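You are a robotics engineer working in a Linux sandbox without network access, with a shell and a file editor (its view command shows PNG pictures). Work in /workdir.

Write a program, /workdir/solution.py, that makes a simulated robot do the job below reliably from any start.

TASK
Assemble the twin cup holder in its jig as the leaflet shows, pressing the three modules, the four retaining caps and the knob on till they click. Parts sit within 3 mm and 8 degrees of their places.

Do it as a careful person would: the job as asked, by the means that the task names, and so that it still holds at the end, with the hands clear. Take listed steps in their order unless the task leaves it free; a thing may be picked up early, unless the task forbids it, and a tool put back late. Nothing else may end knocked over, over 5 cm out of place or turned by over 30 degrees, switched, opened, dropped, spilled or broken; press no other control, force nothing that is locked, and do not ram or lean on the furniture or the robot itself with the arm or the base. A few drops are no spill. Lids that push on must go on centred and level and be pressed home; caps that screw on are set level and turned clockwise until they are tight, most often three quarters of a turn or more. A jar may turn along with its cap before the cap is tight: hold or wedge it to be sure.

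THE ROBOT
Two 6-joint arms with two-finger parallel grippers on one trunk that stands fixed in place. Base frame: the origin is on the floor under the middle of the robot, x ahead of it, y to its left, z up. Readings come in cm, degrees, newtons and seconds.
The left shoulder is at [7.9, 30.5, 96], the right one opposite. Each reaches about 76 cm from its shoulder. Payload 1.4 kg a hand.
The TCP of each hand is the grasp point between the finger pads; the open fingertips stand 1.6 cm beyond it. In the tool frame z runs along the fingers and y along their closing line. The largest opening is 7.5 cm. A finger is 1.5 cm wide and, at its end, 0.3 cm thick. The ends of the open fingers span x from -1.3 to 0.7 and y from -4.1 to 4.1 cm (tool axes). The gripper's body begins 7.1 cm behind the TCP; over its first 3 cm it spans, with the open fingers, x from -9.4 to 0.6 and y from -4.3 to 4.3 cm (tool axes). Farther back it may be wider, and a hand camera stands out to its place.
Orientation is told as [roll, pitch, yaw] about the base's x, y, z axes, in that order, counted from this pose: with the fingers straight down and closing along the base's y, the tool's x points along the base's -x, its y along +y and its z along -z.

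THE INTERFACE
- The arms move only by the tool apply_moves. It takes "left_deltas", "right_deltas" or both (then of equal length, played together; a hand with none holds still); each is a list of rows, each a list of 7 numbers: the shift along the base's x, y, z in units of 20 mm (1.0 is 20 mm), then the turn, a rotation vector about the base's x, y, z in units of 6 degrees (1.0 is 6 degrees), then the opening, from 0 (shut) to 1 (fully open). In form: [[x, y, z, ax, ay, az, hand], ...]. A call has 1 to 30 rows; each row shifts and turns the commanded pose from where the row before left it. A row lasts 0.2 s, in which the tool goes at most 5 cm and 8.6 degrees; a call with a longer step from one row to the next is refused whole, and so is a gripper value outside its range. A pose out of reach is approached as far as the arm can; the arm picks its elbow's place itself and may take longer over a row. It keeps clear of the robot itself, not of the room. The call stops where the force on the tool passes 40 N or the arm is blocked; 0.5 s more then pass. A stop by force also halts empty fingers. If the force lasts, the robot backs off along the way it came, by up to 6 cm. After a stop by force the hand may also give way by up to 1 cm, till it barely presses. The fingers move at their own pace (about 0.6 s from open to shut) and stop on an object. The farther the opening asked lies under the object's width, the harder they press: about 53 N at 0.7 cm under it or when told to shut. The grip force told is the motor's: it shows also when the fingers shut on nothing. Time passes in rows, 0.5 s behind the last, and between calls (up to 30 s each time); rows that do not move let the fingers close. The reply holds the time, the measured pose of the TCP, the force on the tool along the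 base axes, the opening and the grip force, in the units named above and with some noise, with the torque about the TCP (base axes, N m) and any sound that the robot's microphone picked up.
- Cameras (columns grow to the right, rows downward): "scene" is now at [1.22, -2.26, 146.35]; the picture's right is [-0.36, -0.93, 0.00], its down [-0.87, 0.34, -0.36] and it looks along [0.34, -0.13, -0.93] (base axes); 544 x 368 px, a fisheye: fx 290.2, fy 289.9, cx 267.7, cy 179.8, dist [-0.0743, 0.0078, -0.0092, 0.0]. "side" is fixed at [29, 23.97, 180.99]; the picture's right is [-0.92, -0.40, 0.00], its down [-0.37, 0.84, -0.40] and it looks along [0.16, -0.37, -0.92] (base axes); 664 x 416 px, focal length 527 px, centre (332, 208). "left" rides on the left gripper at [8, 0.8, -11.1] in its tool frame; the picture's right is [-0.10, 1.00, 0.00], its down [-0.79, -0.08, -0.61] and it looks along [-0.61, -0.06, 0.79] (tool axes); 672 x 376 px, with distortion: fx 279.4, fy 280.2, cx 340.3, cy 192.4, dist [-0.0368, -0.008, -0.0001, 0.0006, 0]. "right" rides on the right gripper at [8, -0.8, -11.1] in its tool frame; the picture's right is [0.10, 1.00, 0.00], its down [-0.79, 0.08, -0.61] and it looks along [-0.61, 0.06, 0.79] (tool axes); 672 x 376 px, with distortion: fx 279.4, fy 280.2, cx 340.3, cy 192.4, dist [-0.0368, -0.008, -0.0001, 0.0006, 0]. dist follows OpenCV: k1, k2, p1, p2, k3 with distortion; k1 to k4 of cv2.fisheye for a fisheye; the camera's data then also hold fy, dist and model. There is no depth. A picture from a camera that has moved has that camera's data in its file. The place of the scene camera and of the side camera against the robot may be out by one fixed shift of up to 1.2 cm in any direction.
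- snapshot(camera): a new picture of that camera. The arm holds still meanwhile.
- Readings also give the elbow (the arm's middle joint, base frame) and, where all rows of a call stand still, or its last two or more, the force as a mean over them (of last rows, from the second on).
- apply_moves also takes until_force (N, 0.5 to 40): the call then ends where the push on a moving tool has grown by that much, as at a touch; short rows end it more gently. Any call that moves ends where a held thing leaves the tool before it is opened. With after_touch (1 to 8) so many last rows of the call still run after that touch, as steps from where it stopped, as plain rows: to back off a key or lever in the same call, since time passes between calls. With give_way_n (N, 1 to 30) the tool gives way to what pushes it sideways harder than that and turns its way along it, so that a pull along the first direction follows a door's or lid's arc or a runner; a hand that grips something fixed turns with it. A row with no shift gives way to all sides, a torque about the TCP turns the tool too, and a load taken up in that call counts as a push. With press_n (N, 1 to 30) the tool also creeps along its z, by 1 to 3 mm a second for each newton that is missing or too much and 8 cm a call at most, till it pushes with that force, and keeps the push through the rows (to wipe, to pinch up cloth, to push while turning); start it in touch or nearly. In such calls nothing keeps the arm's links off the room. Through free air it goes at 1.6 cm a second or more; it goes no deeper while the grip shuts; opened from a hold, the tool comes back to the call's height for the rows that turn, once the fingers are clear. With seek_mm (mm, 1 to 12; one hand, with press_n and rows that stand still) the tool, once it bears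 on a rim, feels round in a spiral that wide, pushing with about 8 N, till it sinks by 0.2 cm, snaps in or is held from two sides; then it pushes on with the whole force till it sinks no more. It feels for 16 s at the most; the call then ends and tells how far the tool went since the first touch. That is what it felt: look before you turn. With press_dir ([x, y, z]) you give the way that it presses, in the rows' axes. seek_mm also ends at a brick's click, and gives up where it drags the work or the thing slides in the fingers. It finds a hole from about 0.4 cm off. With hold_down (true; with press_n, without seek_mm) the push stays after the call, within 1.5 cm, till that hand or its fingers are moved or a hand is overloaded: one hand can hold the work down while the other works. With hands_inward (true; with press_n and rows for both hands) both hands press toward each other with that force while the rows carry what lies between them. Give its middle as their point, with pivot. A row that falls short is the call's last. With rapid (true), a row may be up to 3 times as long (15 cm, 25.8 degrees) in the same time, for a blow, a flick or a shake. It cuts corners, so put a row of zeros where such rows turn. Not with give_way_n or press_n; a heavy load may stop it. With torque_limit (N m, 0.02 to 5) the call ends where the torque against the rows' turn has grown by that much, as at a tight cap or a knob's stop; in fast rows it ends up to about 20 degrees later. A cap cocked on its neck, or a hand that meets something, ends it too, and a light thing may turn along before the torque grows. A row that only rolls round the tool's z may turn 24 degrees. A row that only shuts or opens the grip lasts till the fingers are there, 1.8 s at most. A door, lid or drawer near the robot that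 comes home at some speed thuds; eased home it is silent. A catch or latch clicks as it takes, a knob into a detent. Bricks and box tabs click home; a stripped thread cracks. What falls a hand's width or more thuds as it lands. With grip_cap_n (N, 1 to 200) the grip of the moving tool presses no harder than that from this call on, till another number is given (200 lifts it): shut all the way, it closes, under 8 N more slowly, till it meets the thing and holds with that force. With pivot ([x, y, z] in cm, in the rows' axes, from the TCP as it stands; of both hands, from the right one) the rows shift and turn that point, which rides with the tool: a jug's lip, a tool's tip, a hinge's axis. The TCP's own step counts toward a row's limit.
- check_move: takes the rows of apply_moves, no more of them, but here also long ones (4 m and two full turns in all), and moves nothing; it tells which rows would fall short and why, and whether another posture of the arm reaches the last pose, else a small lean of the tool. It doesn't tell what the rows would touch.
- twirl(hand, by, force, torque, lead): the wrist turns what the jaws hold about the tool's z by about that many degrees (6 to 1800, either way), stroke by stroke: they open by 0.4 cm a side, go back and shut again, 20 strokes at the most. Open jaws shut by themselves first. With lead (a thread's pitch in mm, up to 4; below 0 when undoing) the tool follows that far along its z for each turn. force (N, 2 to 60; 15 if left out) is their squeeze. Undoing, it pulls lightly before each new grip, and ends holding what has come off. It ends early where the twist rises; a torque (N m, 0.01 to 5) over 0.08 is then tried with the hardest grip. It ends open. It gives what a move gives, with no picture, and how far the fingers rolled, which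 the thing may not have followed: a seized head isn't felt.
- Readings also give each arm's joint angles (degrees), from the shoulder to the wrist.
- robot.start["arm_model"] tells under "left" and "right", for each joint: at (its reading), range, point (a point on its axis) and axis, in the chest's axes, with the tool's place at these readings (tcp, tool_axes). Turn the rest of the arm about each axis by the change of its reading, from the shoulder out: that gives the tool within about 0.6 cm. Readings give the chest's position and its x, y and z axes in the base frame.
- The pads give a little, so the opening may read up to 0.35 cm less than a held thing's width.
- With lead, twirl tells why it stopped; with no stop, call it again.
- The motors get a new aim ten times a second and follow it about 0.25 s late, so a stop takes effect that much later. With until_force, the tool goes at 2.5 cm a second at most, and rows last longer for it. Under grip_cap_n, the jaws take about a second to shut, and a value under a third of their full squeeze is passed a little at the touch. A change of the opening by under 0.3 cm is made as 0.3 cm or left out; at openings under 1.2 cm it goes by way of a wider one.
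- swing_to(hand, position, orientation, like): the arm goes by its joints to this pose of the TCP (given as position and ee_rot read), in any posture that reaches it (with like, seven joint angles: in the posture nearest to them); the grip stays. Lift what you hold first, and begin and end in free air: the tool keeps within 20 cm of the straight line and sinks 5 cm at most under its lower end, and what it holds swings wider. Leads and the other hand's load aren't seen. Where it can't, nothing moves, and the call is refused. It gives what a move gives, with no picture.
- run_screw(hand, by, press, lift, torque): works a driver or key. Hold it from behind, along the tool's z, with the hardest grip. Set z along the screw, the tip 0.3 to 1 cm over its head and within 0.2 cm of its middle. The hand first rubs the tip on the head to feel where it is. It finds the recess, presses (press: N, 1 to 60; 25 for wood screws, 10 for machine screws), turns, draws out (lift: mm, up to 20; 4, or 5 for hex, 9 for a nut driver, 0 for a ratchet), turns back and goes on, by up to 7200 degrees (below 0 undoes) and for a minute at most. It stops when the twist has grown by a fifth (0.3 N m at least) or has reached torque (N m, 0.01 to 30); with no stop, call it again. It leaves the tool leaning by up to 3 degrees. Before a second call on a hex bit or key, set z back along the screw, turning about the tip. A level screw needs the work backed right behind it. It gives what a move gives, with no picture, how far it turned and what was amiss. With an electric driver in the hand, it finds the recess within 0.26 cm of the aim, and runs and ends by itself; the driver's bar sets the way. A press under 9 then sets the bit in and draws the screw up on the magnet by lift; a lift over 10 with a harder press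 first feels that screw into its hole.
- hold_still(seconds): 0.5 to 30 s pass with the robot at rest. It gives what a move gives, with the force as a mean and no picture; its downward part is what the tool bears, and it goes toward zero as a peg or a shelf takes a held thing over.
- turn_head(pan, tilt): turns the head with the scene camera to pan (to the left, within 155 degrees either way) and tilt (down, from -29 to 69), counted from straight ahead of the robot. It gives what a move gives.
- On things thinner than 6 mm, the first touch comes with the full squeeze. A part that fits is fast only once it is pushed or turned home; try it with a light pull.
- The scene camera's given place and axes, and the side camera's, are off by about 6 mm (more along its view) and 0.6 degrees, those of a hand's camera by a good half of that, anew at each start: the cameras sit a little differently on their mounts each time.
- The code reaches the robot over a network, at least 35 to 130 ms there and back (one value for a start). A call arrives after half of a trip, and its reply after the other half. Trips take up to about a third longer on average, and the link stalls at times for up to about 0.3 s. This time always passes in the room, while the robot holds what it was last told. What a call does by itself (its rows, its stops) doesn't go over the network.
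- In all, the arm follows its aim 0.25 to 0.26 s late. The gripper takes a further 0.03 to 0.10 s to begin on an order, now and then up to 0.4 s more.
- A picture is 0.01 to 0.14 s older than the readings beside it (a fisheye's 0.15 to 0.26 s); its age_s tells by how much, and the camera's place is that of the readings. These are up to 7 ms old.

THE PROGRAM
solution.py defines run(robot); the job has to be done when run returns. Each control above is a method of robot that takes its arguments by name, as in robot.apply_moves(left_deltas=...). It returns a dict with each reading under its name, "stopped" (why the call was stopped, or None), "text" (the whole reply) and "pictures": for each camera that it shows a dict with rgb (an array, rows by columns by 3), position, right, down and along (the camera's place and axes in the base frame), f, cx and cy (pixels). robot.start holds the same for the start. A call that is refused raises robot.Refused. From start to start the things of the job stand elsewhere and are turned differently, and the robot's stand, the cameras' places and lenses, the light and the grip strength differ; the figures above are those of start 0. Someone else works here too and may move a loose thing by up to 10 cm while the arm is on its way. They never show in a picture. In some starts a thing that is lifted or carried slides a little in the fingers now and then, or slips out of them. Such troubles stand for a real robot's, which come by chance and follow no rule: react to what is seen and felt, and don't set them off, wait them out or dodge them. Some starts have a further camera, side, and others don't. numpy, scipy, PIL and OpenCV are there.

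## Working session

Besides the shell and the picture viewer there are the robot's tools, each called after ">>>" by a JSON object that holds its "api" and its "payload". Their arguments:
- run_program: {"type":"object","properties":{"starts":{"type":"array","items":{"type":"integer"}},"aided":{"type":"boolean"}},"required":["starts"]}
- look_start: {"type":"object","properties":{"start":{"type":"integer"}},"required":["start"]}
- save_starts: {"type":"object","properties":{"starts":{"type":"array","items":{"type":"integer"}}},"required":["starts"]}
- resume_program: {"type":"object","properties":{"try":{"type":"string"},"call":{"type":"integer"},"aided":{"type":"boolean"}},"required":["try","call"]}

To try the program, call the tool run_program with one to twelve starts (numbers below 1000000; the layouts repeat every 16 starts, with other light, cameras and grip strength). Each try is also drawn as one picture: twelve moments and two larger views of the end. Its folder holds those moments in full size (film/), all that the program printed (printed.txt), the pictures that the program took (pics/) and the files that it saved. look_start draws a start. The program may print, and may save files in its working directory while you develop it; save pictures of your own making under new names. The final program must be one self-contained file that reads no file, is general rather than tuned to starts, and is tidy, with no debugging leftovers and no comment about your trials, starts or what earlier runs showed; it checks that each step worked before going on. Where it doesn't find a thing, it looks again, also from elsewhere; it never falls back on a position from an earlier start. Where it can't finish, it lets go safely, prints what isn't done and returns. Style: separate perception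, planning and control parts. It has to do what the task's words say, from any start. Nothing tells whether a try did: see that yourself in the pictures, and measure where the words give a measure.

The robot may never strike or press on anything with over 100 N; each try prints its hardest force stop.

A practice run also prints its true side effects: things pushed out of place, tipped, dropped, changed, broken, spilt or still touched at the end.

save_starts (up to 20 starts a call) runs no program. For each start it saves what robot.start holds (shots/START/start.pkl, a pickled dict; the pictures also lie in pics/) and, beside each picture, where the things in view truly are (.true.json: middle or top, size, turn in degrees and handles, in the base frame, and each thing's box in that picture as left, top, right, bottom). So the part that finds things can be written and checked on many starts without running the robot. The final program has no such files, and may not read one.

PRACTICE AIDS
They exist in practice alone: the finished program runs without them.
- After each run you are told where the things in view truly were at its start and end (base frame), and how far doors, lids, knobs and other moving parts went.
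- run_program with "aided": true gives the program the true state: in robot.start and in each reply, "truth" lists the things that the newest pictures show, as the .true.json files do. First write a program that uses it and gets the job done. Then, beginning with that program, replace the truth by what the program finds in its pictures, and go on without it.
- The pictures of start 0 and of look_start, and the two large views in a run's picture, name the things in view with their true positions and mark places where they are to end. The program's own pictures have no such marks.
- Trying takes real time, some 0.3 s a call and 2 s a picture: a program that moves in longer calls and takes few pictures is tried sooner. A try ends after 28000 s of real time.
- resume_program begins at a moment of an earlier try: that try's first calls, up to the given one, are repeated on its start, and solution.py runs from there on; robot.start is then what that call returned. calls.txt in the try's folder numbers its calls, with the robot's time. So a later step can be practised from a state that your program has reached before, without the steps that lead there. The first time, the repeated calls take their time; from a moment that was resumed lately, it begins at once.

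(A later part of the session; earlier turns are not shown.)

```bash
cd /workdir/dev; cat src/10_geometry.py src/20_shapes.py src/25_robot.py
```

```text
"""Assembles the twin cup holder in its jig, in the order of the leaflet.

The file has five parts: geometry and models, perception, planning, control, and the job itself.
Lengths are in cm and angles in degrees unless a name says otherwise; poses are 4 x 4 matrices.
"""
import itertools
from dataclasses import dataclass, field

import cv2
import numpy as np
from scipy.spatial.transform import Rotation

# ======================================================================================
# Geometry
# ======================================================================================

DEG = np.pi / 180
X_AXIS, Y_AXIS, Z_AXIS = np.eye(3)
TABLE_Z = 74.0
norm = np.linalg.norm


def pose(rotation=None, position=(0, 0, 0)):
    """Pose (or stack of poses) from rotation and position."""
    rotation = np.eye(3) if rotation is None else np.asarray(rotation)
    position = np.asarray(position, float)
    out = np.zeros(np.broadcast_shapes(rotation.shape[:-2], position.shape[:-1]) + (4, 4))
    out[..., :3, :3], out[..., :3, 3], out[..., 3, 3] = rotation, position, 1
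    return out


def shift(x=0.0, y=0.0, z=0.0):
    return pose(None, (x, y, z))


def inverse(m):
    back = np.swapaxes(m[..., :3, :3], -1, -2)
    return pose(back, -(back @ m[..., :3, 3:])[..., 0])


def carry(m, points):
    """Points moved by a pose, or by each pose of a stack."""
    points = np.asarray(points, float)
    if points.ndim == 1:
        return m[..., :3, :3] @ points + m[..., :3, 3]
    offset = m[:3, 3] if m.ndim == 2 else m[..., None, :3, 3]
    return points @ np.swapaxes(m[..., :3, :3], -1, -2) + offset


def rot(axis, angle):
    """Rotation (or stack of rotations) about the coordinate axis with that index."""
    angle = np.asarray(angle, float) * DEG
    i, j = (axis + 1) % 3, (axis + 2) % 3
    out = np.zeros(angle.shape + (3, 3))
    out[..., axis, axis] = 1
    out[..., i, i] = out[..., j, j] = np.cos(angle)
    out[..., j, i] = np.sin(angle)
    out[..., i, j] = -out[..., j, i]
    return out


def turn(vector):
    return Rotation.from_rotvec(np.asarray(vector, float) * DEG).as_matrix()


def turn_of(rotation):
    return Rotation.from_matrix(rotation).as_rotvec() / DEG


def nudge(m, step):
    """Pose shifted by step[:3] and turned about its origin by step[3:], in the outer axes."""
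    return pose(turn(step[3:]) @ m[:3, :3], m[:3, 3] + step[:3])


def gap(a, b):
    """The step that nudges pose b onto pose a."""
    turned = turn_of(a[..., :3, :3] @ np.swapaxes(b[..., :3, :3], -1, -2))
    return np.concatenate([a[..., :3, 3] - b[..., :3, 3], turned], -1)


def lever(arm):
    """Matrix that gives a body's step at a point from its step at another point, arm before it."""
    out = np.eye(6)
    out[:3, 3:] = np.cross(np.eye(3), arm).T * DEG
    return out


def lifted(m, height):
    return shift(z=height) @ m


def unit(v):
    v = np.asarray(v, float)
    return v / np.maximum(norm(v, axis=-1, keepdims=True), 1e-12)


def heading(m):
    return np.arctan2(m[1, 0], m[0, 0]) / DEG


# ======================================================================================
# Models: shapes
# ======================================================================================

def rectangle(x0, x1, y0, y1):
    return np.array([(x0, y0), (x1, y0), (x1, y1), (x0, y1)], float)


def arc(radius, start, end, centre=(0, 0), step=7.5):
    angles = np.linspace(start, end, int(np.ceil(abs(end - start) / step)) + 1) * DEG
    return np.c_[np.cos(angles), np.sin(angles)] * radius + centre


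def circle(radius, centre=(0, 0), step=7.5):
    return arc(radius, 0, 360, centre, step)[:-1]


def rounded(half_x, half_y, radius):
    corners = [(1, 1), (-1, 1), (-1, -1), (1, -1)]
    return np.vstack([arc(radius, 90 * k, 90 * k + 90, (u * (half_x - radius), v * (half_y - radius)), 15)
                      for k, (u, v) in enumerate(corners)])


class Prism:
    """An outline with holes (all counter-clockwise), drawn out along z from low to high.

    Its lower rim may be bevelled. The frame places it in the shape that it belongs to.
    """

    def __init__(self, outline, low, high, colour, holes=(), frame=None, bevel=0.0, spacing=0.2):
        self.loops = [np.asarray(outline, float)] + [np.asarray(h, float)[::-1] for h in holes]
        self.low, self.high, self.colour, self.bevel, self.spacing = low, high, colour, bevel, spacing
        self.frame = np.eye(4) if frame is None else frame
        self.corner = self.loops[0].min(0) - 1.0
        size = self.loops[0].max(0) + 1.0 - self.corner
        self.cell = max(size.max() / 900, 0.015)
        solid = np.zeros((size[::-1] / self.cell).astype(int) + 1, np.uint8)
        cv2.fillPoly(solid, [np.int32((loop - self.corner) / self.cell * 16) for loop in self.loops], 1, shift=4)
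        outside, inside = (cv2.distanceTransform(m, cv2.DIST_L2, 5) for m in (1 - solid, solid))
        self.field = (outside - inside + solid) * self.cell

    def _flat_distance(self, places):
        cells = (places - self.corner) / self.cell
        inner = np.clip(cells, 0, np.array(self.field.shape[::-1]) - 1)
        index = (inner + 0.5).astype(int)
        return self.field[index[..., 1], index[..., 0]] + norm(cells - inner, axis=-1) * self.cell

    def distance(self, points):
        """Signed distance of points (in the shape's frame) from the prism."""
        local = (points - self.frame[:3, 3]) @ self.frame[:3, :3]
        flat, below = self._flat_distance(local[..., :2]), self.low - local[..., 2]
        found = np.maximum(flat, np.maximum(below, local[..., 2] - self.high))
        return np.maximum(found, (flat + below + self.bevel) * 0.707) if self.bevel else found

    def _rim(self):
        """Points along the outline and the holes, with the direction and the outward normal there."""
        for loop in self.loops:
            sides = np.roll(loop, -1, 0) - loop
            ends = np.cumsum(norm(sides, axis=1))
            places = np.arange(self.spacing / 2, ends[-1], self.spacing)
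            for place, k in zip(places, np.searchsorted(ends, places)):
                along = unit(np.r_[sides[k], 0])
                yield np.r_[loop[k] + sides[k], 0] - along * (ends[k] - place), along, np.cross(along, Z_AXIS)

    def _heights(self):
        low = self.low + self.bevel
        count = max(1, round((self.high - low) / self.spacing))
        return low + (np.arange(count) + 0.5) / count * (self.high - low)

    def _placed(self, rows, vectors):
        rows = np.array(rows, float)
        rows[:, :3 * vectors] = (rows[:, :3 * vectors].reshape(-1, 3) @ self.frame[:3, :3].T).reshape(len(rows), -1)
        rows[:, :3] += self.frame[:3, 3]
        return rows

    def edges(self):
        """Rows of point, tangent, the normals of the two faces that meet there, and 1 if the edge is round."""
        rows = []
        for point, along, out in self._rim():
            under = unit(out - Z_AXIS) if self.bevel else -Z_AXIS
            rows.append(np.r_[point + self.high * Z_AXIS, along, out, Z_AXIS, 0])
            rows.append(np.r_[point + (self.low + self.bevel) * Z_AXIS, along, out, under, 0])
            if self.bevel:
                rows.append(np.r_[point + self.low * Z_AXIS - self.bevel * out, along, under, -Z_AXIS, 0])
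        for loop in self.loops:
            outs = np.cross(unit(np.c_[np.roll(loop, -1, 0) - loop, np.zeros(len(loop))]), Z_AXIS)
            for k, point in enumerate(loop):
                smooth = outs[k] @ outs[k - 1] > 0.8
                rows += [np.r_[point, z, Z_AXIS, outs[k], outs[k - 1], smooth] for z in self._heights()]
        return self._placed(rows, 4)

    def skin(self):
        """Rows of point and normal, spread over the faces."""
        rows = [np.r_[point + z * Z_AXIS, out] for point, _, out in self._rim() for z in self._heights()]
        low, high = self.loops[0].min(0), self.loops[0].max(0)
        lines = [np.linspace(a, b, 2 * max(1, round((b - a) / self.spacing)) + 1)[1::2] for a, b in zip(low, high)]
        grid = np.stack(np.meshgrid(*lines), -1).reshape(-1, 2)
        rows += [[*place, z, 0, 0, up] for place in grid[self._flat_distance(grid) < -0.05]
                 for z, up in ((self.high, 1), (self.low, -1))]
        return self._placed(rows, 2)

    def vertices(self):
        return carry(self.frame, np.vstack([np.c_[self.loops[0], np.full(len(self.loops[0]), z)]
                                            for z in (self.low, self.high)]))


class Shape:
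    """A rigid body made of prisms, with the edges and the coloured skin that a camera can see of it."""

    def __init__(self, *prisms):
        self.prisms = prisms
        self.vertices = np.vstack([p.vertices() for p in prisms])
        self.centre = (self.vertices.min(0) + self.vertices.max(0)) / 2
        self.radius = norm(self.vertices - self.centre, axis=1).max()
        skins = [p.skin() for p in prisms]
        rows, colours = np.vstack(skins), np.repeat([p.colour for p in prisms], [len(s) for s in skins])
        outer = self.distance(rows[:, :3] + 0.04 * rows[:, 3:]) > 0.02
        self.skin, self.skin_normals, self.colours = rows[outer, :3], rows[outer, 3:], colours[outer]
        self._sample()

    def _sample(self):
        rows = np.vstack([p.edges() for p in self.prisms])
        # Edges that lie within the body or in a flat part of its skin don't show.
        first, second = rows[:, 6:9], rows[:, 9:12]
        probes = [rows[:, :3] + 0.06 * unit(v) for v in (first + second, first - second, second - first)]
        buried = np.array([self.distance(p) < 0 for p in probes])
        sharp = (first * second).sum(1) < 0.5
        rows = rows[~buried[0] & ((buried[1] == buried[2]) | ~sharp)]
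        self.points, self.tangents = rows[:, :3], rows[:, 3:6]
        self.normals, self.round = rows[:, 6:12].reshape(-1, 2, 3), rows[:, 12] > 0

    def distance(self, points):
        return np.min([p.distance(points) for p in self.prisms], axis=0)

    def hides(self, points, eye):
        """Which of the points the body hides from the eye (all in the shape's frame)."""
        rays = unit(eye - points)
        middle = ((self.centre - points) * rays).sum(1)
        chord = self.radius ** 2 - (norm(self.centre - points, axis=1) ** 2 - middle ** 2)
        near = np.flatnonzero((chord > 0) & (middle > -self.radius))
        hidden = np.zeros(len(points), bool)
        travelled = np.maximum(middle[near] - np.sqrt(chord[near]), 0.08)
        end = middle[near] + np.sqrt(chord[near])
        for _ in range(40):
            if not len(near):
                break
            free = self.distance(points[near] + rays[near] * travelled[:, None])
            hidden[near] = free < -0.02
            travelled = travelled + np.maximum(free, 0.06)
            going = ~hidden[near] & (travelled < end)
            near, travelled, end = near[going], travelled[going], end[going]
        return hidden

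    def seen_edges(self, eye):
        """Indices of the edge points that show from the eye."""
        facing = (self.normals * unit(eye - self.points)[:, None]).sum(2) > 0
        index = np.flatnonzero(np.where(self.round, facing[:, 0] != facing[:, 1], facing.any(1)))
        return index[~self.hides(self.points[index], eye)]


class Stencil(Shape):
    """A body that is matched in pictures by the upper rims of its first prism alone."""

    def _sample(self):
        rows = self.prisms[0].edges()
        rows = rows[rows[:, 11] > 0.9]
        self.points, self.tangents = rows[:, :3], rows[:, 3:6]

    def seen_edges(self, eye):
        return np.arange(len(self.points))


# ======================================================================================
# Models: the robot
# ======================================================================================
# Joints are counted alike for both arms: azimuth, shoulder, elbow, wrist pitch, wrist side, roll.

HANDS = ("left", "right")
SIDE = {"left": 1, "right": -1}
BASE = {hand: np.array([6.0, 30.0 * side, 96.0]) for hand, side in SIDE.items()}
SHOULDER_OUT, UPPER_ARM, FOREARM, WRIST, HAND, TCP_OUT = 2.0, 26.4, 25.22, 7.4, 16.64, 4.39
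ELBOW_STRAIGHT = 13.79
JOINT_LOW = np.array([-148, -88, ELBOW_STRAIGHT, -88, -88, -118.0])
JOINT_HIGH = np.array([148, 118, 175, 88, 88, 118.0])
STIFFNESS = np.array([80, 80, 80, 10, 10, 10.0]) * DEG      # N m per degree
FINGERS_DOWN = np.diag([-1.0, 1.0, -1.0])
MAX_OPENING = 7.5
TIP = np.array([0.05, 0.0, 1.6])                            # middle of the fingertips, in the tool frame
PAD = np.array([0.05, 0.0, 1.2])                            # where the fingertips pinch a part


def links(hand, q):
    """Shoulder, elbow, pitch joint and wrist centre, the frame of the wrist link, and the tool's pose."""
    azimuth, shoulder, elbow, pitch, side, roll = np.moveaxis(np.asarray(q, float), -1, 0)
    plane = rot(2, azimuth)
    p1 = BASE[hand] + plane[..., 0] * SHOULDER_OUT
    p2 = p1 + (plane @ rot(1, shoulder))[..., 2] * UPPER_ARM
    p3 = p2 + (plane @ rot(1, shoulder + elbow - ELBOW_STRAIGHT))[..., 2] * FOREARM
    wrist = plane @ rot(1, shoulder + elbow + pitch - 180)
    p4 = p3 - wrist[..., 2] * WRIST
    palm = wrist @ rot(0, side) @ rot(2, roll)
    return (p1, p2, p3, p4), wrist, pose(palm @ FINGERS_DOWN, p4 + palm @ np.array([-TCP_OUT, 0, -HAND]))


def forward(hand, q):
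    return links(hand, q)[2]


def backward(hand, tool, least_bend=None):
    """Joint angles for a tool pose or a stack of them.

    Out of reach they are NaN or, if the elbow's least bend is given, those that come nearest.
    """
    palm = tool[..., :3, :3] @ FINGERS_DOWN
    centre = tool[..., :3, 3] - palm @ np.array([-TCP_OUT, 0, -HAND]) - BASE[hand]
    azimuth = np.arctan2(centre[..., 1], centre[..., 0]) / DEG
    rest = rot(2, -azimuth) @ palm
    side = np.arcsin(np.clip(-rest[..., 1, 2], -1, 1))
    lean = np.arctan2(rest[..., 0, 2], rest[..., 2, 2])
    roll = np.arctan2(rest[..., 1, 0], rest[..., 1, 1])
    out = np.hypot(centre[..., 0], centre[..., 1]) - SHOULDER_OUT + WRIST * np.sin(lean)
    up = centre[..., 2] + WRIST * np.cos(lean)
    with np.errstate(invalid="ignore"):
        bend = np.arccos((out ** 2 + up ** 2 - UPPER_ARM ** 2 - FOREARM ** 2) / (2 * UPPER_ARM * FOREARM))
    if least_bend is not None:
        bend = np.fmax(bend, least_bend * DEG)
    shoulder = np.arctan2(out, up) - np.arctan2(FOREARM * np.sin(bend), UPPER_ARM + FOREARM * np.cos(bend))
    elbow = bend + ELBOW_STRAIGHT * DEG
    return np.stack([azimuth * DEG, shoulder, elbow, lean + np.pi - shoulder - elbow, side, roll], -1) / DEG


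def joint_axes(hand, q):
    """A point on each joint's axis and its direction, the wrist link's frame, and the tool's pose."""
    (p1, p2, p3, p4), wrist, tool = links(hand, q)
    across = wrist[..., 1]
    axes = np.stack([Z_AXIS + 0 * across, across, across, across, wrist[..., 0], -tool[..., :3, 2]], -2)
    return np.stack([BASE[hand] + 0 * p1, p1, p2, p3, p4, p4], -2), axes, wrist, tool


def torques_for(hand, q, force, point):
    """Joint torques (N m) with which the arm puts that force on a point."""
    points, axes, _, _ = joint_axes(hand, q)
    return (np.cross(point - points, force) * axes).sum(-1) / 100


def weight_torques(hand, q):
    """Rough torques (N m) of the arm's own weight about its joints."""
    points, axes, wrist, tool = joint_axes(hand, q)
    p1, p2, p3, p4 = (points[..., k, :] for k in range(1, 5))
    masses = ((1.47, (p1 + p2) / 2), (0.98, (p2 + p3) / 2), (0.47, p3 - 5.5 * wrist[..., 2]), (0.4, p4),
              (0.6, carry(tool, [-3.4, 0, -8.6])))
    total = np.zeros(np.shape(q))
    for last, (mass, centre) in enumerate(masses, 2):
        moment = np.cross(centre[..., None, :] - points, -9.81 * mass * Z_AXIS)
        total[..., :last] += (moment * axes).sum(-1)[..., :last] / 100
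    return total


def camera_mount(hand):
    """Nominal pose of the hand's camera in the tool frame."""
    angles = [90 + 7.08 * SIDE[hand], -37.56, 4.32 * SIDE[hand]]
    return pose(Rotation.from_euler("zyx", angles, degrees=True).as_matrix(), (8.0, 0.8 * SIDE[hand], -11.1))


def attitude(yaw, lean=0.0, sideways=0.0):
    """Tool axes with the fingers down, turned by yaw and leaning away from the hand's camera."""
    return rot(2, yaw) @ rot(1, -np.asarray(lean, float)) @ rot(0, sideways) @ FINGERS_DOWN


# Outlines of one finger in the tool frame, with the jaws shut: the outer edge of the face toward
# the camera, and the far edge of the gripping face.
FINGER_FRONT = np.array([(0.62, y, z) for y, z in ((0.31, 1.2), (0.49, 0.2), (0.65, -0.8), (0.96, -1.8),
                                                   (1.4, -2.8), (1.81, -3.8), (2.23, -4.8), (2.54, -5.8))])
FINGER_BACK = np.array([(-0.71, 0, 1.19), (-1.24, 0, 0.59), (-1.75, 0, 0.01), (-2.65, 0.07, -0.93),
                        (-3.41, 0.12, -1.78), (-4.05, 0.16, -2.49)])
FINGER_POINT = np.vstack([FINGER_FRONT[:3], FINGER_BACK[:4], [(x, y, 1.6) for x in (0.6, -0.5) for y in (0, 0.27)],
                          [(0.6, 0, -0.7)]])
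FINGER_ROOT = np.vstack([FINGER_FRONT[2:], FINGER_BACK[3:],
                         [(0.6, 0, -0.7), (-5.6, 0.2, -3.0), (-5.6, 1.5, -7.0), (0.6, 0.2, -7.0), (0.6, 2.6, -6.7)]])


def finger_cloud():
    """Points on one shut finger, from its tip to the gripper's body."""
    sections = [(1.6, -0.5, 0.3), (1.2, -0.75, 0.32), (0.7, -1.2, 0.4), (0.1, -1.75, 0.5), (-0.7, -2.6, 0.65),
                (-1.6, -3.8, 0.9), (-2.5, -5.2, 1.3), (-3.4, -7.7, 1.65)]
    points = []
    for z, back, thick in sections:
        points += [(0.62, 0, z), (back, 0, z)]
        points += [(x, thick, z) for x in np.linspace(0.62, back, 3 if z > -1 else 4)]
    return np.array(points)


FINGER_CLOUD = finger_cloud()
BODY_CLOUD = np.array([*itertools.product((-9.4, -6.0, -2.7, 0.6), (-4.3, -1.5, 1.5, 4.3), (-7.1,)),
                       *itertools.product((-9.4, 0.6), (-4.3, 4.3), (-10.0,)),
                       *itertools.product((-9.4,), (-2.0, 0.0, 2.0), (-3.6,)),
                       *((x, y, z) for x, z in ((7.2, -11.5), (8.8, -10.5), (10.0, -12.1)) for y in (-1.9, 0, 1.9)),
                       (4.0, 0.0, -11.0)])
WRIST_CLOUD = np.array([*itertools.product((-4.0, 10.0), (-3.0, 3.0), (-3.5, 3.5)), (0, -5, 7.4), (0, 5, 7.4)])


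def on_both_fingers(points, opening):
    """The points of one shut finger, on either finger at that opening."""
    opened = points + np.multiply.outer(opening, Y_AXIS)[..., None, :] / 2
    return np.stack([opened, opened * (1, -1, 1)], -3)


def finger_points(tools, openings):
    """Points on both fingers, for a tool pose and its opening or for stacks of them."""
    points = on_both_fingers(FINGER_CLOUD, openings)
    return carry(tools, points.reshape(*points.shape[:-3], 2 * len(FINGER_CLOUD), 3))
```

```bash
cd /workdir/dev; cat src/30_parts.py
```

```text
# ======================================================================================
# Models: the cup holder
# ======================================================================================
# The housing's frame lies in the middle of its top face: x to the right, y to the back, z up.
# A part's frame lies in the middle of its underside, as it stands when fitted.

HOUSING_TOP = TABLE_Z + 6.0
WELL_X, WELL_RADIUS, WELL_DEPTH, POCKET_DEPTH = 5.7, 3.7, 5.0, 2.05
POSTS = [(x, y) for y in (4.4, -4.4) for x in (-10.0, 10.0)]
POCKET_ANGLES = {-1: (90, 180, 270), 1: (0, 90, 270)}
# The jig is fixed to the bench. Boxes (x from, x to, y from, y to, height) stand for what else is there:
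# the things of the next station, the leaflet on its stand, and the wall.
FURNITURE = [(-90, -36.8, 15, 70, 2), (-90, -42, 8.8, 70, 2), (-90, -42, 18, 70, 8), (-90, -55, -20, 70, 10),
             (-23.5, 24, 28.5, 70, 2), (-23.5, 24, 29.2, 70, 40), (36.5, 90, -70, 70, 80)]
BENCH_FRONT, BENCH_BACK = -19.0, 34.0
CORNER_TILT = 7.0
UPRIGHT_PROFILE = pose(rot(0, 90))      # lets a prism's outline stand in the x-z plane


def well_outline(side):
    half = [(3.673, 0.447), (4.055, 0.447), (4.055, 0.933), (5.445, 0.933)]
    pocket = np.array([(x, -y) for x, y in half] + half[::-1])
    pieces = []
    for angle in (0, 90, 180, 270):
        flat = rot(2, angle)[:2, :2]
        pieces.append(pocket @ flat.T if angle in POCKET_ANGLES[side] else flat[:, :1].T * WELL_RADIUS)
        pieces.append(arc(WELL_RADIUS, angle + 12, angle + 78))
    return np.vstack(pieces) + (side * WELL_X, 0)


def housing_shape():
    outline = rounded(11.6, 5.9, 1.2)
    holes = [well_outline(-1), well_outline(1), rectangle(-0.735, 0.735, -1.035, 1.035),
             rectangle(-0.93, 0.93, 3.07, 4.93), rectangle(-1.24, 1.24, -5.04, -2.96)]
    wells = [circle(WELL_RADIUS, (x, 0)) for x in (-WELL_X, WELL_X)]
    floor = TABLE_Z - HOUSING_TOP
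    prisms = [Prism(outline, -POCKET_DEPTH, 0, "grey", holes, spacing=0.25),
              Prism(outline, -WELL_DEPTH, -POCKET_DEPTH, "grey", wells),
              Prism(outline, floor, -WELL_DEPTH, "grey"),
              Prism(rectangle(-12.55, 12.55, -6.85, 6.85), floor, floor + 0.3, "grey")]
    for place in POSTS:
        prisms += [Prism(circle(0.68, place), 0, 0.8, "grey"), Prism(circle(0.3, place), 0.8, 2.5, "grey")]
    for x, angle in itertools.product((-WELL_X, WELL_X), (45, 135, 225, 315)):
        prisms.append(Prism(rectangle(4.42, 4.67, -0.35, 0.35), 0, 0.4, "grey", frame=pose(rot(2, angle), (x, 0, 0))))
    return Stencil(*prisms)


def mat_shape():
    half_moon = arc(2.46, -78, 78)
    return Shape(Prism(circle(3.55), 0, 0.9, "blue", [half_moon, -half_moon], bevel=0.2))


def finger_shape():
    body = [(-0.65, 0), (0.65, 0), (0.65, 2.05), (0.15, 2.05), (0.15, 2.86), (-0.65, 2.86)]
    return Shape(Prism(body, -0.9, 0.9, "orange", frame=UPRIGHT_PROFILE),
                 Prism(circle(0.92, (0.75, 1.03), 30), -0.39, 0.39, "dark", frame=UPRIGHT_PROFILE))


def dimmer_shape():
    return Shape(Prism(rectangle(-0.9, 0.9, -0.9, 0.9), 0, 2.86, "green", bevel=0.1),
                 Prism(circle(0.29), 2.86, 4.55, "plain"))


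def lamp_shape():
    return Shape(Prism(rectangle(-0.7, 0.7, -1.0, 1.0), 0, 2.86, "yellow", bevel=0.1),
                 Prism(rectangle(-0.71, 0.71, -0.27, 0.27), 2.1, 2.58, "plain"))


def charger_shape():
    return Shape(Prism(rectangle(-1.2, 1.2, -1.0, 1.0), 0, 3.99, "dark", bevel=0.1),
                 Prism(rectangle(-1.16, 1.16, -0.96, 0.96), 3.95, 4.0, "blue", [rectangle(-0.95, 0.95, -0.75, 0.75)]))


def ring_shape():
    return Shape(Prism(circle(4.35), 0, 0.8, "plain", [circle(3.75)], bevel=0.1))


def bezel_shape():
    holes = [circle(3.83, (x, 0)) for x in (-WELL_X, WELL_X)] + [circle(0.37, place) for place in POSTS]
    holes += [circle(0.45, (0, 4)), rectangle(-1.32, 1.32, -5.12, -2.88)]
    return Shape(Prism(rounded(11.6, 5.9, 1.2), 0, 0.8, "dark", holes, spacing=0.25))


def cap_shape():
    return Shape(Prism(circle(0.79), 0, 1.2, "plain", bevel=0.1, spacing=0.15))


def knob_shape():
    return Shape(Prism(circle(1.01), 0, 1.5, "plain", bevel=0.1, spacing=0.15))


@dataclass
class Grip:
    """A way to pinch a part: the closing direction, the width, the point between the pads, and its drawback.

    Flat parts are pinched as low as the table allows, whatever the height of that point.
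    """
    axis: np.ndarray
    width: float
    point: tuple
    cost: float = 0.0


@dataclass(eq=False)
class Kind:
    """A kind of part: its shape, its places in the housing, how it can lie and where it can be gripped."""
    name: str
    shape: Shape
    places: list
    folds: int          # its symmetry about z; 0 if it is round
    downs: list         # the directions in its frame that point down when it lies stably, upright first
    grips: list
    entry: float        # how far above its place it first meets the housing
    spare: float = 0.0  # how far above its place it may be let go
    clicks: bool = False
    corners: tuple = ()     # the corners (signs of x and y) that may go first into its pocket

    def __post_init__(self):
        self.colour, self.height = self.shape.prisms[0].colour, self.shape.vertices[:, 2].max()
        self.flat, self.module = self.height < 1, bool(self.clicks and self.folds)
        self.symmetries = pose(rot(2, np.arange(0, 360, 360 / (self.folds or 24))))
        self.rests = []
        for down in self.downs:
            axis = np.cross(down, -Z_AXIS)
            lying = turn(90 * axis if axis.any() else 180 * X_AXIS * (down[2] > 0))
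            middle = lying @ self.shape.centre
            self.rests.append(pose(lying, (-middle[0], -middle[1], TABLE_Z - (self.shape.vertices @ lying[2]).min())))

    def lying(self, rest, yaw, place):
        """Its pose on the table in one of its rests, with its middle over a place."""
        return pose(rot(2, yaw), (place[0], place[1], 0)) @ self.rests[rest]

    def corner(self, signs):
        """A lower corner of its body."""
        body = self.shape.prisms[0]
        return np.r_[signs, 0] * (body.vertices().max(0) - body.bevel / 2)

    def tilted(self, signs, share=1.0):
        """The turn about a lower corner that leaves that corner lowest, in its own frame."""
        corner = self.corner(signs)
        return shift(*corner) @ pose(turn(np.cross(Z_AXIS, np.r_[signs, 0]) * CORNER_TILT * share)) @ shift(*-corner)

    def yaws(self, rest, step):
        """The unlike turns that it can have in one of its rests."""
        if not self.downs[rest][2]:
            return np.arange(0, 360, step)
        return np.arange(0, 360 / self.folds, step) if self.folds else np.zeros(1)


def kinds_of_parts():
    """The kinds of parts by name, in the order of the leaflet."""
    x, y, z = np.eye(3)
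    corners = tuple(itertools.product((-1, 1), repeat=2))
    pockets = [pose(rot(2, angle), (side * WELL_X, 0, -POCKET_DEPTH)) @ pose(rot(2, 180), (4.75, 0, 0))
               for side, angles in POCKET_ANGLES.items() for angle in angles]

    def rim(angles, radius, width, cost, centre=(0, 0, 0)):
        return [Grip(rot(2, angle) @ x, width, rot(2, angle) @ x * radius + centre, cost) for angle in angles]

    def askew(grip, axis, angles):
        """The grip with its closing line turned; friction keeps the part from turning into line."""
        return [Grip(rot(axis, angle) @ grip.axis, grip.width + abs(angle) / (33 if axis == 2 else 120), grip.point,
                     grip.cost + abs(angle) / 6) for angle in angles]

    def tall(axis, width, heights):
        return [Grip(axis, width, (0, 0, height), cost) for height, cost in zip(heights, (0.6, 0.3, 0, 0.3))]

    def ends(length, x=0.0):
        return [Grip(z, length, (x, 0, length / 2), 1.0)]

    webs = [Grip(x, 3.74, (0, 0, 0))] + askew(Grip(y, 0.78, (0, -5.51, 0), 3.0), 0, (0, 5, 10, 15, 20))
    for u in (-1, 1):
        webs += askew(Grip(x, 2.07, (10.565 * u, 0, 0), 3.5), 2, (0, -10, 10, -20, 20))
        for v in (-1, 1):
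            webs += askew(Grip(y, 2.07, (WELL_X * u, 4.865 * v, 0), 3.0), 0, (0, -6 * v, -12 * v))

    kinds = [
        Kind("mat", mat_shape(), [shift(s * WELL_X, 0, -WELL_DEPTH) for s in (-1, 1)], 2, [-z],
             [Grip(x, 1.04, (0, 0, 0)), *rim((-50, -25, 0, 25, 50), 3.0, 1.1, 0.5)], WELL_DEPTH, 1.5),
        Kind("grip finger", finger_shape(), pockets, 1, [-z, -x, y, -y, z],
             [Grip(y, 1.8, (-0.2, 0, 2.6), 0.6), Grip(y, 1.8, (-0.1, 0, 2.2), 0.2), Grip(y, 1.8, (0, 0, 1.75)),
              Grip(y, 1.8, (0, 0, 1.0), 0.3), Grip(x, 0.8, (-0.25, 0, 2.6), 0.8), Grip(x, 0.8, (-0.25, 0, 2.8), 1.3),
              *ends(2.86, -0.2)],
             POCKET_DEPTH, 1.0, False, corners[:2]),
        Kind("dimmer", dimmer_shape(), [shift(0, 4, -POCKET_DEPTH)], 4, [-z, x],
             tall(x, 1.8, (2.6, 2.25, 1.75, 0.9)) + ends(4.55), POCKET_DEPTH, 1.0, True, corners),
        Kind("lamp", lamp_shape(), [shift(0, 0, -POCKET_DEPTH)], 2, [-z, x, y, z],
             tall(x, 1.4, (2.6, 2.25, 1.75, 0.9)) + tall(y, 2.0, (2.6, 2.25, 1.75, 0.9)) + ends(2.86),
             POCKET_DEPTH, 1.0, True, corners),
        Kind("charger", charger_shape(), [shift(0, -4, -POCKET_DEPTH)], 2, [-z, y, x, z],
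             tall(x, 2.4, (3.5, 2.9, 2.0, 0.9)) + tall(y, 2.0, (3.5, 2.9, 2.0, 0.9)) + ends(4.0),
             POCKET_DEPTH, 1.0, True, corners),
        Kind("ring", ring_shape(), [shift(s * WELL_X) for s in (-1, 1)], 0, [-z], rim([0], 4.05, 0.6, 0.0), 0.4),
        Kind("bezel", bezel_shape(), [shift(z=0.8)], 1, [-z], webs, 1.7),
        Kind("cap", cap_shape(), [shift(*place, 1.6) for place in POSTS], 0, [-z, z, x],
             [Grip(x, 1.6, (0, 0, 0.75)), Grip(x, 1.6, (0, 0, 0.95), 0.5)], 0.9, 0.0, True),
        Kind("knob", knob_shape(), [shift(0, 4, 1.7)], 0, [-z, z, x],
             [Grip(x, 2.1, (0, 0, 0.85)), Grip(x, 2.1, (0, 0, 1.2), 0.5)], 0.8, 0.0, True)]
    return {kind.name: kind for kind in kinds}


HOUSING = housing_shape()
KINDS = kinds_of_parts()
```

```bash
cd /workdir/dev; cat src/40_edges.py src/45_search.py
```

```text
# ======================================================================================
# Perception: pictures and edge fitting
# ======================================================================================

class Picture:
    """One camera picture with its lens model and the camera's pose in the base frame."""

    def __init__(self, data, where=None):
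        self.rgb = np.ascontiguousarray(data["rgb"])
        self.size = np.array(self.rgb.shape[1::-1])
        self.focal = np.array([data["f"], data.get("fy", data["f"])])
        self.middle = np.array([data["cx"], data["cy"]])
        self.lens, self.dist = data.get("model"), data.get("dist")
        told = pose(np.array([data["right"], data["down"], data["along"]]).T, data["position"])
        self.pose = told if where is None else where
        self.tone = self.rgb.astype(np.float32)
        self.covered = np.zeros(self.rgb.shape[:2], np.uint8)

    def _distort(self, flat):
        x, y = flat[..., 0], flat[..., 1]
        r2 = x * x + y * y
        if self.lens == "fisheye":
            r = np.sqrt(r2) + 1e-9
            t = np.arctan(r)
            return flat * (t * (1 + sum(k * t ** (2 * i + 2) for i, k in enumerate(self.dist))) / r)[..., None]
        if self.lens == "radial":
            k1, k2, p1, p2, k3 = self.dist
            q = np.minimum(r2, 3.5)
            scale = 1 + q * (k1 + q * (k2 + q * k3))
            return np.stack([x * scale + 2 * p1 * x * y + p2 * (r2 + 2 * x * x),
                             y * scale + p1 * (r2 + 2 * y * y) + 2 * p2 * x * y], -1)
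        return flat

    def project(self, points):
        local = (points - self.pose[:3, 3]) @ self.pose[:3, :3]
        return self._distort(local[..., :2] / np.maximum(local[..., 2:], 1e-2)) * self.focal + self.middle

    def rays(self, pixels):
        """Directions in the base frame along which the pixels look."""
        wanted = (np.asarray(pixels, float) - self.middle) / self.focal
        flat = wanted.copy()
        for _ in range(30):
            flat += wanted - self._distort(flat)
        return unit(np.concatenate([flat, np.ones_like(flat[..., :1])], -1) @ self.pose[:3, :3].T)

    def at_height(self, pixels, height):
        rays, eye = self.rays(pixels), self.pose[:3, 3]
        return eye + rays * (height - eye[2]) / np.minimum(rays[..., 2:], -1e-3)

    def shows(self, pixels, border=3):
        """Which pixels lie in the picture and off the robot's own hand."""
        inside = ((pixels > border) & (pixels < self.size - 1 - border)).all(-1)
        index = np.clip(pixels + 0.5, 0, self.size - 1).astype(int)
        return inside & (self.covered[index[..., 1], index[..., 0]] == 0)

    def sample(self, image, pixels, method=cv2.INTER_LINEAR):
        grid = pixels.astype(np.float32).reshape(len(pixels), -1, 2)
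        values = cv2.remap(image, grid[..., 0], grid[..., 1], method, borderMode=cv2.BORDER_REPLICATE)
        return values.reshape(pixels.shape[:-1] + image.shape[2:])

    def normals(self, points, tangents):
        """Pixels of edge points, and the unit normals of the edges in the picture."""
        pixels = self.project(points)
        along = unit(self.project(points + 0.01 * tangents) - pixels)
        return pixels, along[..., ::-1] * (1, -1)

    def slopes(self, points, normals):
        """Pixels that each point moves along its normal for each cm along the base axes."""
        pixels = self.project(points)
        return np.stack([((self.project(points + 0.01 * axis) - pixels) * normals).sum(1) / 0.01
                         for axis in np.eye(3)], 1)

    def cover_hand(self, tool, opening):
        """Marks the pixels that the camera's own gripper hides."""
        body = np.array(list(itertools.product((0.8, -9.0), (-4.5, 4.5), (-6.7, -10.0))))
        for corners in (*on_both_fingers(FINGER_POINT, opening), *on_both_fingers(FINGER_ROOT, opening), body):
            outline = cv2.convexHull(np.int32(np.clip(self.project(carry(tool, corners)), -2000, 2000)))
            cv2.fillConvexPoly(self.covered, outline, 1)
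        self.covered = cv2.dilate(self.covered, np.ones((5, 5), np.uint8))

    def shadow_of(self, bodies):
        """The pixels that the (shape, pose) pairs fill, holes and all."""
        filled = np.zeros_like(self.covered)
        for shape, where in bodies:
            for prism in shape.prisms:
                corners = carry(where, prism.vertices())
                ahead = corners[(corners - self.pose[:3, 3]) @ self.pose[:3, 2] > 1]
                if len(ahead):
                    cv2.fillConvexPoly(filled, cv2.convexHull(np.int32(np.clip(self.project(ahead), -2000, 2000))), 1)
        return filled > 0

    def edge_strength(self, pixels, normals, reach):
        """Offsets along the normals, how fast tone and colour change there, and the brightness there."""
        offsets = np.arange(-reach - 1, reach + 1.01, 0.5)
        line = pixels[:, None] + offsets[:, None] * normals[:, None]
        along = (normals[:, ::-1] * (1, -1))[:, None]
        profile = sum(self.sample(self.tone, line + k * along, cv2.INTER_CUBIC) for k in (-1, 0, 1)) / 3
        slope = (profile[:, 4:] - profile[:, :-4]) / 2
        grey = slope.mean(2)
        change = np.sqrt(grey ** 2 + 2 * ((slope - grey[..., None]) ** 2).mean(2))
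        return offsets[2:-2], change, profile[:, 2:-2].mean(2) + 25

    def find_edges(self, pixels, normals, reach):
        """For each point the offset of the likeliest edge along its normal, and that edge's strength."""
        offsets, change, level = self.edge_strength(pixels, normals, reach)
        peaks = np.zeros_like(change)
        inner = change[:, 1:-1]
        peaks[:, 1:-1] = inner / level[:, 1:-1] * ((inner > change[:, :-2]) & (inner >= change[:, 2:]))
        best = (np.sqrt(peaks) * np.exp(-(offsets / reach) ** 2)).argmax(1).clip(1, len(offsets) - 2)
        row = np.arange(len(pixels))
        before, peak, after = (change[row, best + k] for k in (-1, 0, 1))
        fine = 0.25 * (before - after) / np.minimum(before - 2 * peak + after, -1e-9)
        return offsets[best] + np.clip(fine, -0.5, 0.5), peaks[row, best]


@dataclass
class Fit:
    pose: np.ndarray
    support: float = 0.0        # share of the edges in view that the picture bears out
    count: int = 0              # edge points in view
    information: np.ndarray = None


EDGE_FLOOR = 0.018


def edges_in_view(picture, shape, where, others=()):
    """Indices of the shape's edge points that neither it nor the other (shape, pose) pairs hide."""
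    eye = picture.pose[:3, 3]
    index = shape.seen_edges(carry(inverse(where), eye))
    index = index[picture.shows(picture.project(carry(where, shape.points[index])))]
    for other, there in others:
        into = inverse(there)
        index = index[~other.hides(carry(into @ where, shape.points[index]), carry(into, eye))]
    return index


def spread(shifts, turns, axes=None):
    """Information matrix of a pose known to these deviations, along the given axes."""
    root = np.diag(1 / np.r_[np.broadcast_to(shifts, 3), np.broadcast_to(turns, 3)])
    if axes is not None:
        root = root @ np.kron(np.eye(2), axes.T)
    return root.T @ root


def robust_step(slopes, offsets, trust, reach, prior, strayed):
    """The step that best explains the offsets that agree with each other, and its information matrix."""
    step = np.zeros(6)
    for width in (1.0, 0.5, 0.3, 0.2, 0.2):
        weights = trust / (1 + ((offsets - slopes @ step) / (width * reach)) ** 2)
        information = slopes.T @ (slopes * weights[:, None])
        step = np.linalg.solve(information + prior, slopes.T @ (weights * offsets) - prior @ strayed)
    return step, information


def fit_edges(picture, shape, start, prior, others=(), reaches=(6, 4, 3, 2, 2), expected=None):
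    """Pose at which the shape's edges best match the picture; prior holds it to the expected pose."""
    expected = start if expected is None else expected
    now, index = start, ()
    for count, reach in enumerate(reaches):
        if count in (0, 2):
            index = edges_in_view(picture, shape, now, others)
        if len(index) < 8:
            return Fit(start)
        points = carry(now, shape.points[index])
        pixels, normals = picture.normals(points, shape.tangents[index] @ now[:3, :3].T)
        offsets, strength = picture.find_edges(pixels, normals, reach)
        by_point = picture.slopes(points, normals)
        slopes = np.c_[by_point, np.cross(points - now[:3, 3], by_point) * DEG]
        trust = np.clip(strength / EDGE_FLOOR - 0.6, 0, 2) / 2 / (0.5 + 0.1 * reach) ** 2
        step, information = robust_step(slopes, offsets, trust, reach, prior, gap(now, expected))
        now = nudge(now, step)
    borne_out = (np.abs(offsets - slopes @ step) < 0.7) & (strength > EDGE_FLOOR)
    return Fit(now, borne_out.mean(), len(index), information)


# ======================================================================================
# Perception: searching for outlines
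# ======================================================================================

class PlanView:
    """A picture as seen from straight above on a level plane, and the edges in it."""

    def __init__(self, picture, low, high, height, cell):
        self.low, self.cell = np.asarray(low, float), cell
        xs, ys = (np.arange(a, b, cell) for a, b in zip(low, high))
        self.points = np.stack(np.broadcast_arrays(xs[None], ys[:, None], height), -1)
        self.pixels = picture.project(self.points)
        self.valid = picture.shows(self.pixels, 1).astype(np.float32)
        self.grey = picture.sample(picture.tone, self.pixels).mean(2)

    def edge_field(self, blur, full=0.04):
        """Each cell's edge as a vector at twice its angle, of length one at full contrast."""
        tone = cv2.GaussianBlur(np.log(self.grey + 25), (0, 0), blur)
        across, down = (cv2.Sobel(tone, -1, *order) * (blur / 8) for order in ((1, 0), (0, 1)))
        square = across ** 2 + down ** 2
        scale = self.valid / (square + full ** 2)
        return (across ** 2 - down ** 2) * scale, 2 * across * down * scale

    def match(self, field, points, tangents):
        """How well the edges bear out an outline whose origin lies at each cell, from -1 to 1."""
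        half = int(np.abs(points[:, :2]).max() / self.cell) + 2
        cells = np.rint(points[:, :2] / self.cell).astype(int) + half
        angle = 2 * np.arctan2(tangents[:, 0], -tangents[:, 1])
        sums = []
        for image, weights in zip((*field, self.valid), (np.cos(angle), np.sin(angle), 1.0)):
            kernel = np.zeros((2 * half + 1,) * 2, np.float32)
            np.add.at(kernel, (cells[:, 1], cells[:, 0]), weights)
            sums.append(cv2.filter2D(image, -1, kernel, borderType=cv2.BORDER_CONSTANT))
        return (sums[0] + sums[1]) / np.maximum(sums[2], 0.6 * len(points))

    def peaks(self, score, floor, apart, most):
        """The cells of the highest separate peaks."""
        size = 2 * int(apart / self.cell) + 1
        rows, columns = np.nonzero((score == cv2.dilate(score, np.ones((size, size), np.uint8))) & (score > floor))
        order = np.argsort(-score[rows, columns])[:most]
        return list(zip(rows[order], columns[order]))


def search_outline(picture, shape, low, high, levels, yaws, cell, most=3):
    """The likeliest level poses of a shape, by the rims of its top face, with that face at one of the levels."""
    top = shape.prisms[0].high
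    rim = (np.abs(shape.points[:, 2] - top) < 1e-3)
    found = []
    for level in levels:
        view = PlanView(picture, low, high, level, cell)
        field = view.edge_field(1.3)
        for yaw in yaws:
            turned = rot(2, yaw)
            score = view.match(field, shape.points[rim] @ turned.T, shape.tangents[rim] @ turned.T)
            found += [(score[k], pose(turned, view.points[k] - top * Z_AXIS)) for k in view.peaks(score, 0, 3, 1)]
    found.sort(key=lambda item: -item[0])
    return found[:most]


def fit_housing(picture, expected, doubt, hiders=()):
    """The housing's pose in a picture whose camera is known to about doubt (cm, at the housing)."""
    prior = spread(2 * doubt + 0.2, 3 * doubt + 0.5)
    best = fit_edges(picture, HOUSING, expected, prior, hiders) if doubt < 0.6 else Fit(expected)
    if best.support < 0.6:
        reach = 14 + 2 * doubt
        levels = expected[2, 3] + np.array([0, -0.8, 0.8]) * doubt
        yaws = heading(expected) + np.linspace(-3, 3, 5) * min(doubt, 3)
        for _, start in search_outline(picture, HOUSING, expected[:2, 3] - reach, expected[:2, 3] + reach,
                                       levels, yaws, 0.25):
            fit = fit_edges(picture, HOUSING, start, prior, hiders, (10, 8, 6, 4, 3, 2, 2))
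            if norm(gap(fit.pose, expected)[:3]) < 2 + 4 * doubt:
                best = max(best, fit, key=lambda f: f.support)
    return best


def discover_housing(picture):
    """The housing's fit in a picture, wherever it stands before the robot, or None.

    The bezel has the same outline, but its size in the picture shows that it lies lower.
    """
    starts = []
    for _, start in search_outline(picture, HOUSING, (25, -55), (80, 40), HOUSING_TOP + np.array([-2, 0, 2]),
                                   np.arange(-118, -61, 4), 0.3, 20):
        if all(norm(start[:2, 3] - other[:2, 3]) > 5 for other in starts):
            starts.append(start)
    reaches = (10, 8, 6, 4, 3, 2, 2) if picture.pose[2, 3] < 125 else (3, 2, 2, 2)
    fits = [fit_edges(picture, HOUSING, start, spread(3, 5), (), reaches) for start in starts[:3]]
    return max((fit for fit in fits if fit.support > 0.8 and fit.count > 200 and abs(fit.pose[2, 3] - HOUSING_TOP) < 2.8),
               key=lambda fit: fit.support, default=None)


def agreed_housing(fits):
    """The housing's pose from its fits by camera; those that don't ride on a hand are placed best."""
    best = max(fits.values(), key=lambda fit: fit.support).pose
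    rows = np.array([(*fit.pose[:2, 3], heading(fit.pose), 1 if camera in HANDS else 4) for camera, fit in fits.items()
                     if norm(fit.pose[:2, 3] - best[:2, 3]) < 8])
    x, y, yaw = np.average(rows[:, :3], 0, rows[:, 3])
    return pose(rot(2, yaw), (x, y, HOUSING_TOP))


def fit_camera_mount(picture, mount, opening):
    """The camera's pose in the tool frame, from the outlines of the dark fingers against what lies behind."""
    pieces = [(a + (b - a) * t, unit(b - a), outward) for line, outward in ((FINGER_FRONT, 1), (FINGER_BACK, -1))
              for a, b in zip(line, line[1:]) for t in (0.125, 0.375, 0.625, 0.875)]
    points, tangents, outward = (np.array(column) for column in zip(*pieces))
    points = on_both_fingers(points, opening).reshape(-1, 3)
    tangents, outward = on_both_fingers(tangents, 0).reshape(-1, 3), np.r_[outward, -outward]
    prior, now, grey = spread(0.3, 0.25), mount, picture.tone.mean(2)
    for reach in (16, 10, 6, 3, 2, 2):
        picture.pose = now
        pixels, normals = picture.normals(points, tangents)
        normals *= np.sign(((picture.project(points + 0.01 * outward[:, None] * Y_AXIS) - pixels) * normals)
                           .sum(1, keepdims=True))
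        offsets = np.arange(-reach - 1, reach + 1.01, 0.25)
        profile = picture.sample(grey, pixels[:, None] + offsets[:, None] * normals[:, None], cv2.INTER_CUBIC)
        rise, offsets = profile[:, 8:] - profile[:, :-8], offsets[4:-4]
        best = (rise * np.exp(-0.5 * (offsets / reach) ** 2)).argmax(1)
        by_point = -picture.slopes(points, normals)
        slopes = np.c_[by_point, np.cross(points - now[:3, 3], by_point) * DEG]
        trust = (rise.max(1) > 12) / 0.5 ** 2
        step, information = robust_step(slopes, offsets[best], trust, reach, prior, gap(now, mount))
        now = nudge(now, step)
    return Fit(now, np.mean((np.abs(offsets[best] - slopes @ step) < 0.7) & (trust > 0)), len(points), information)
```

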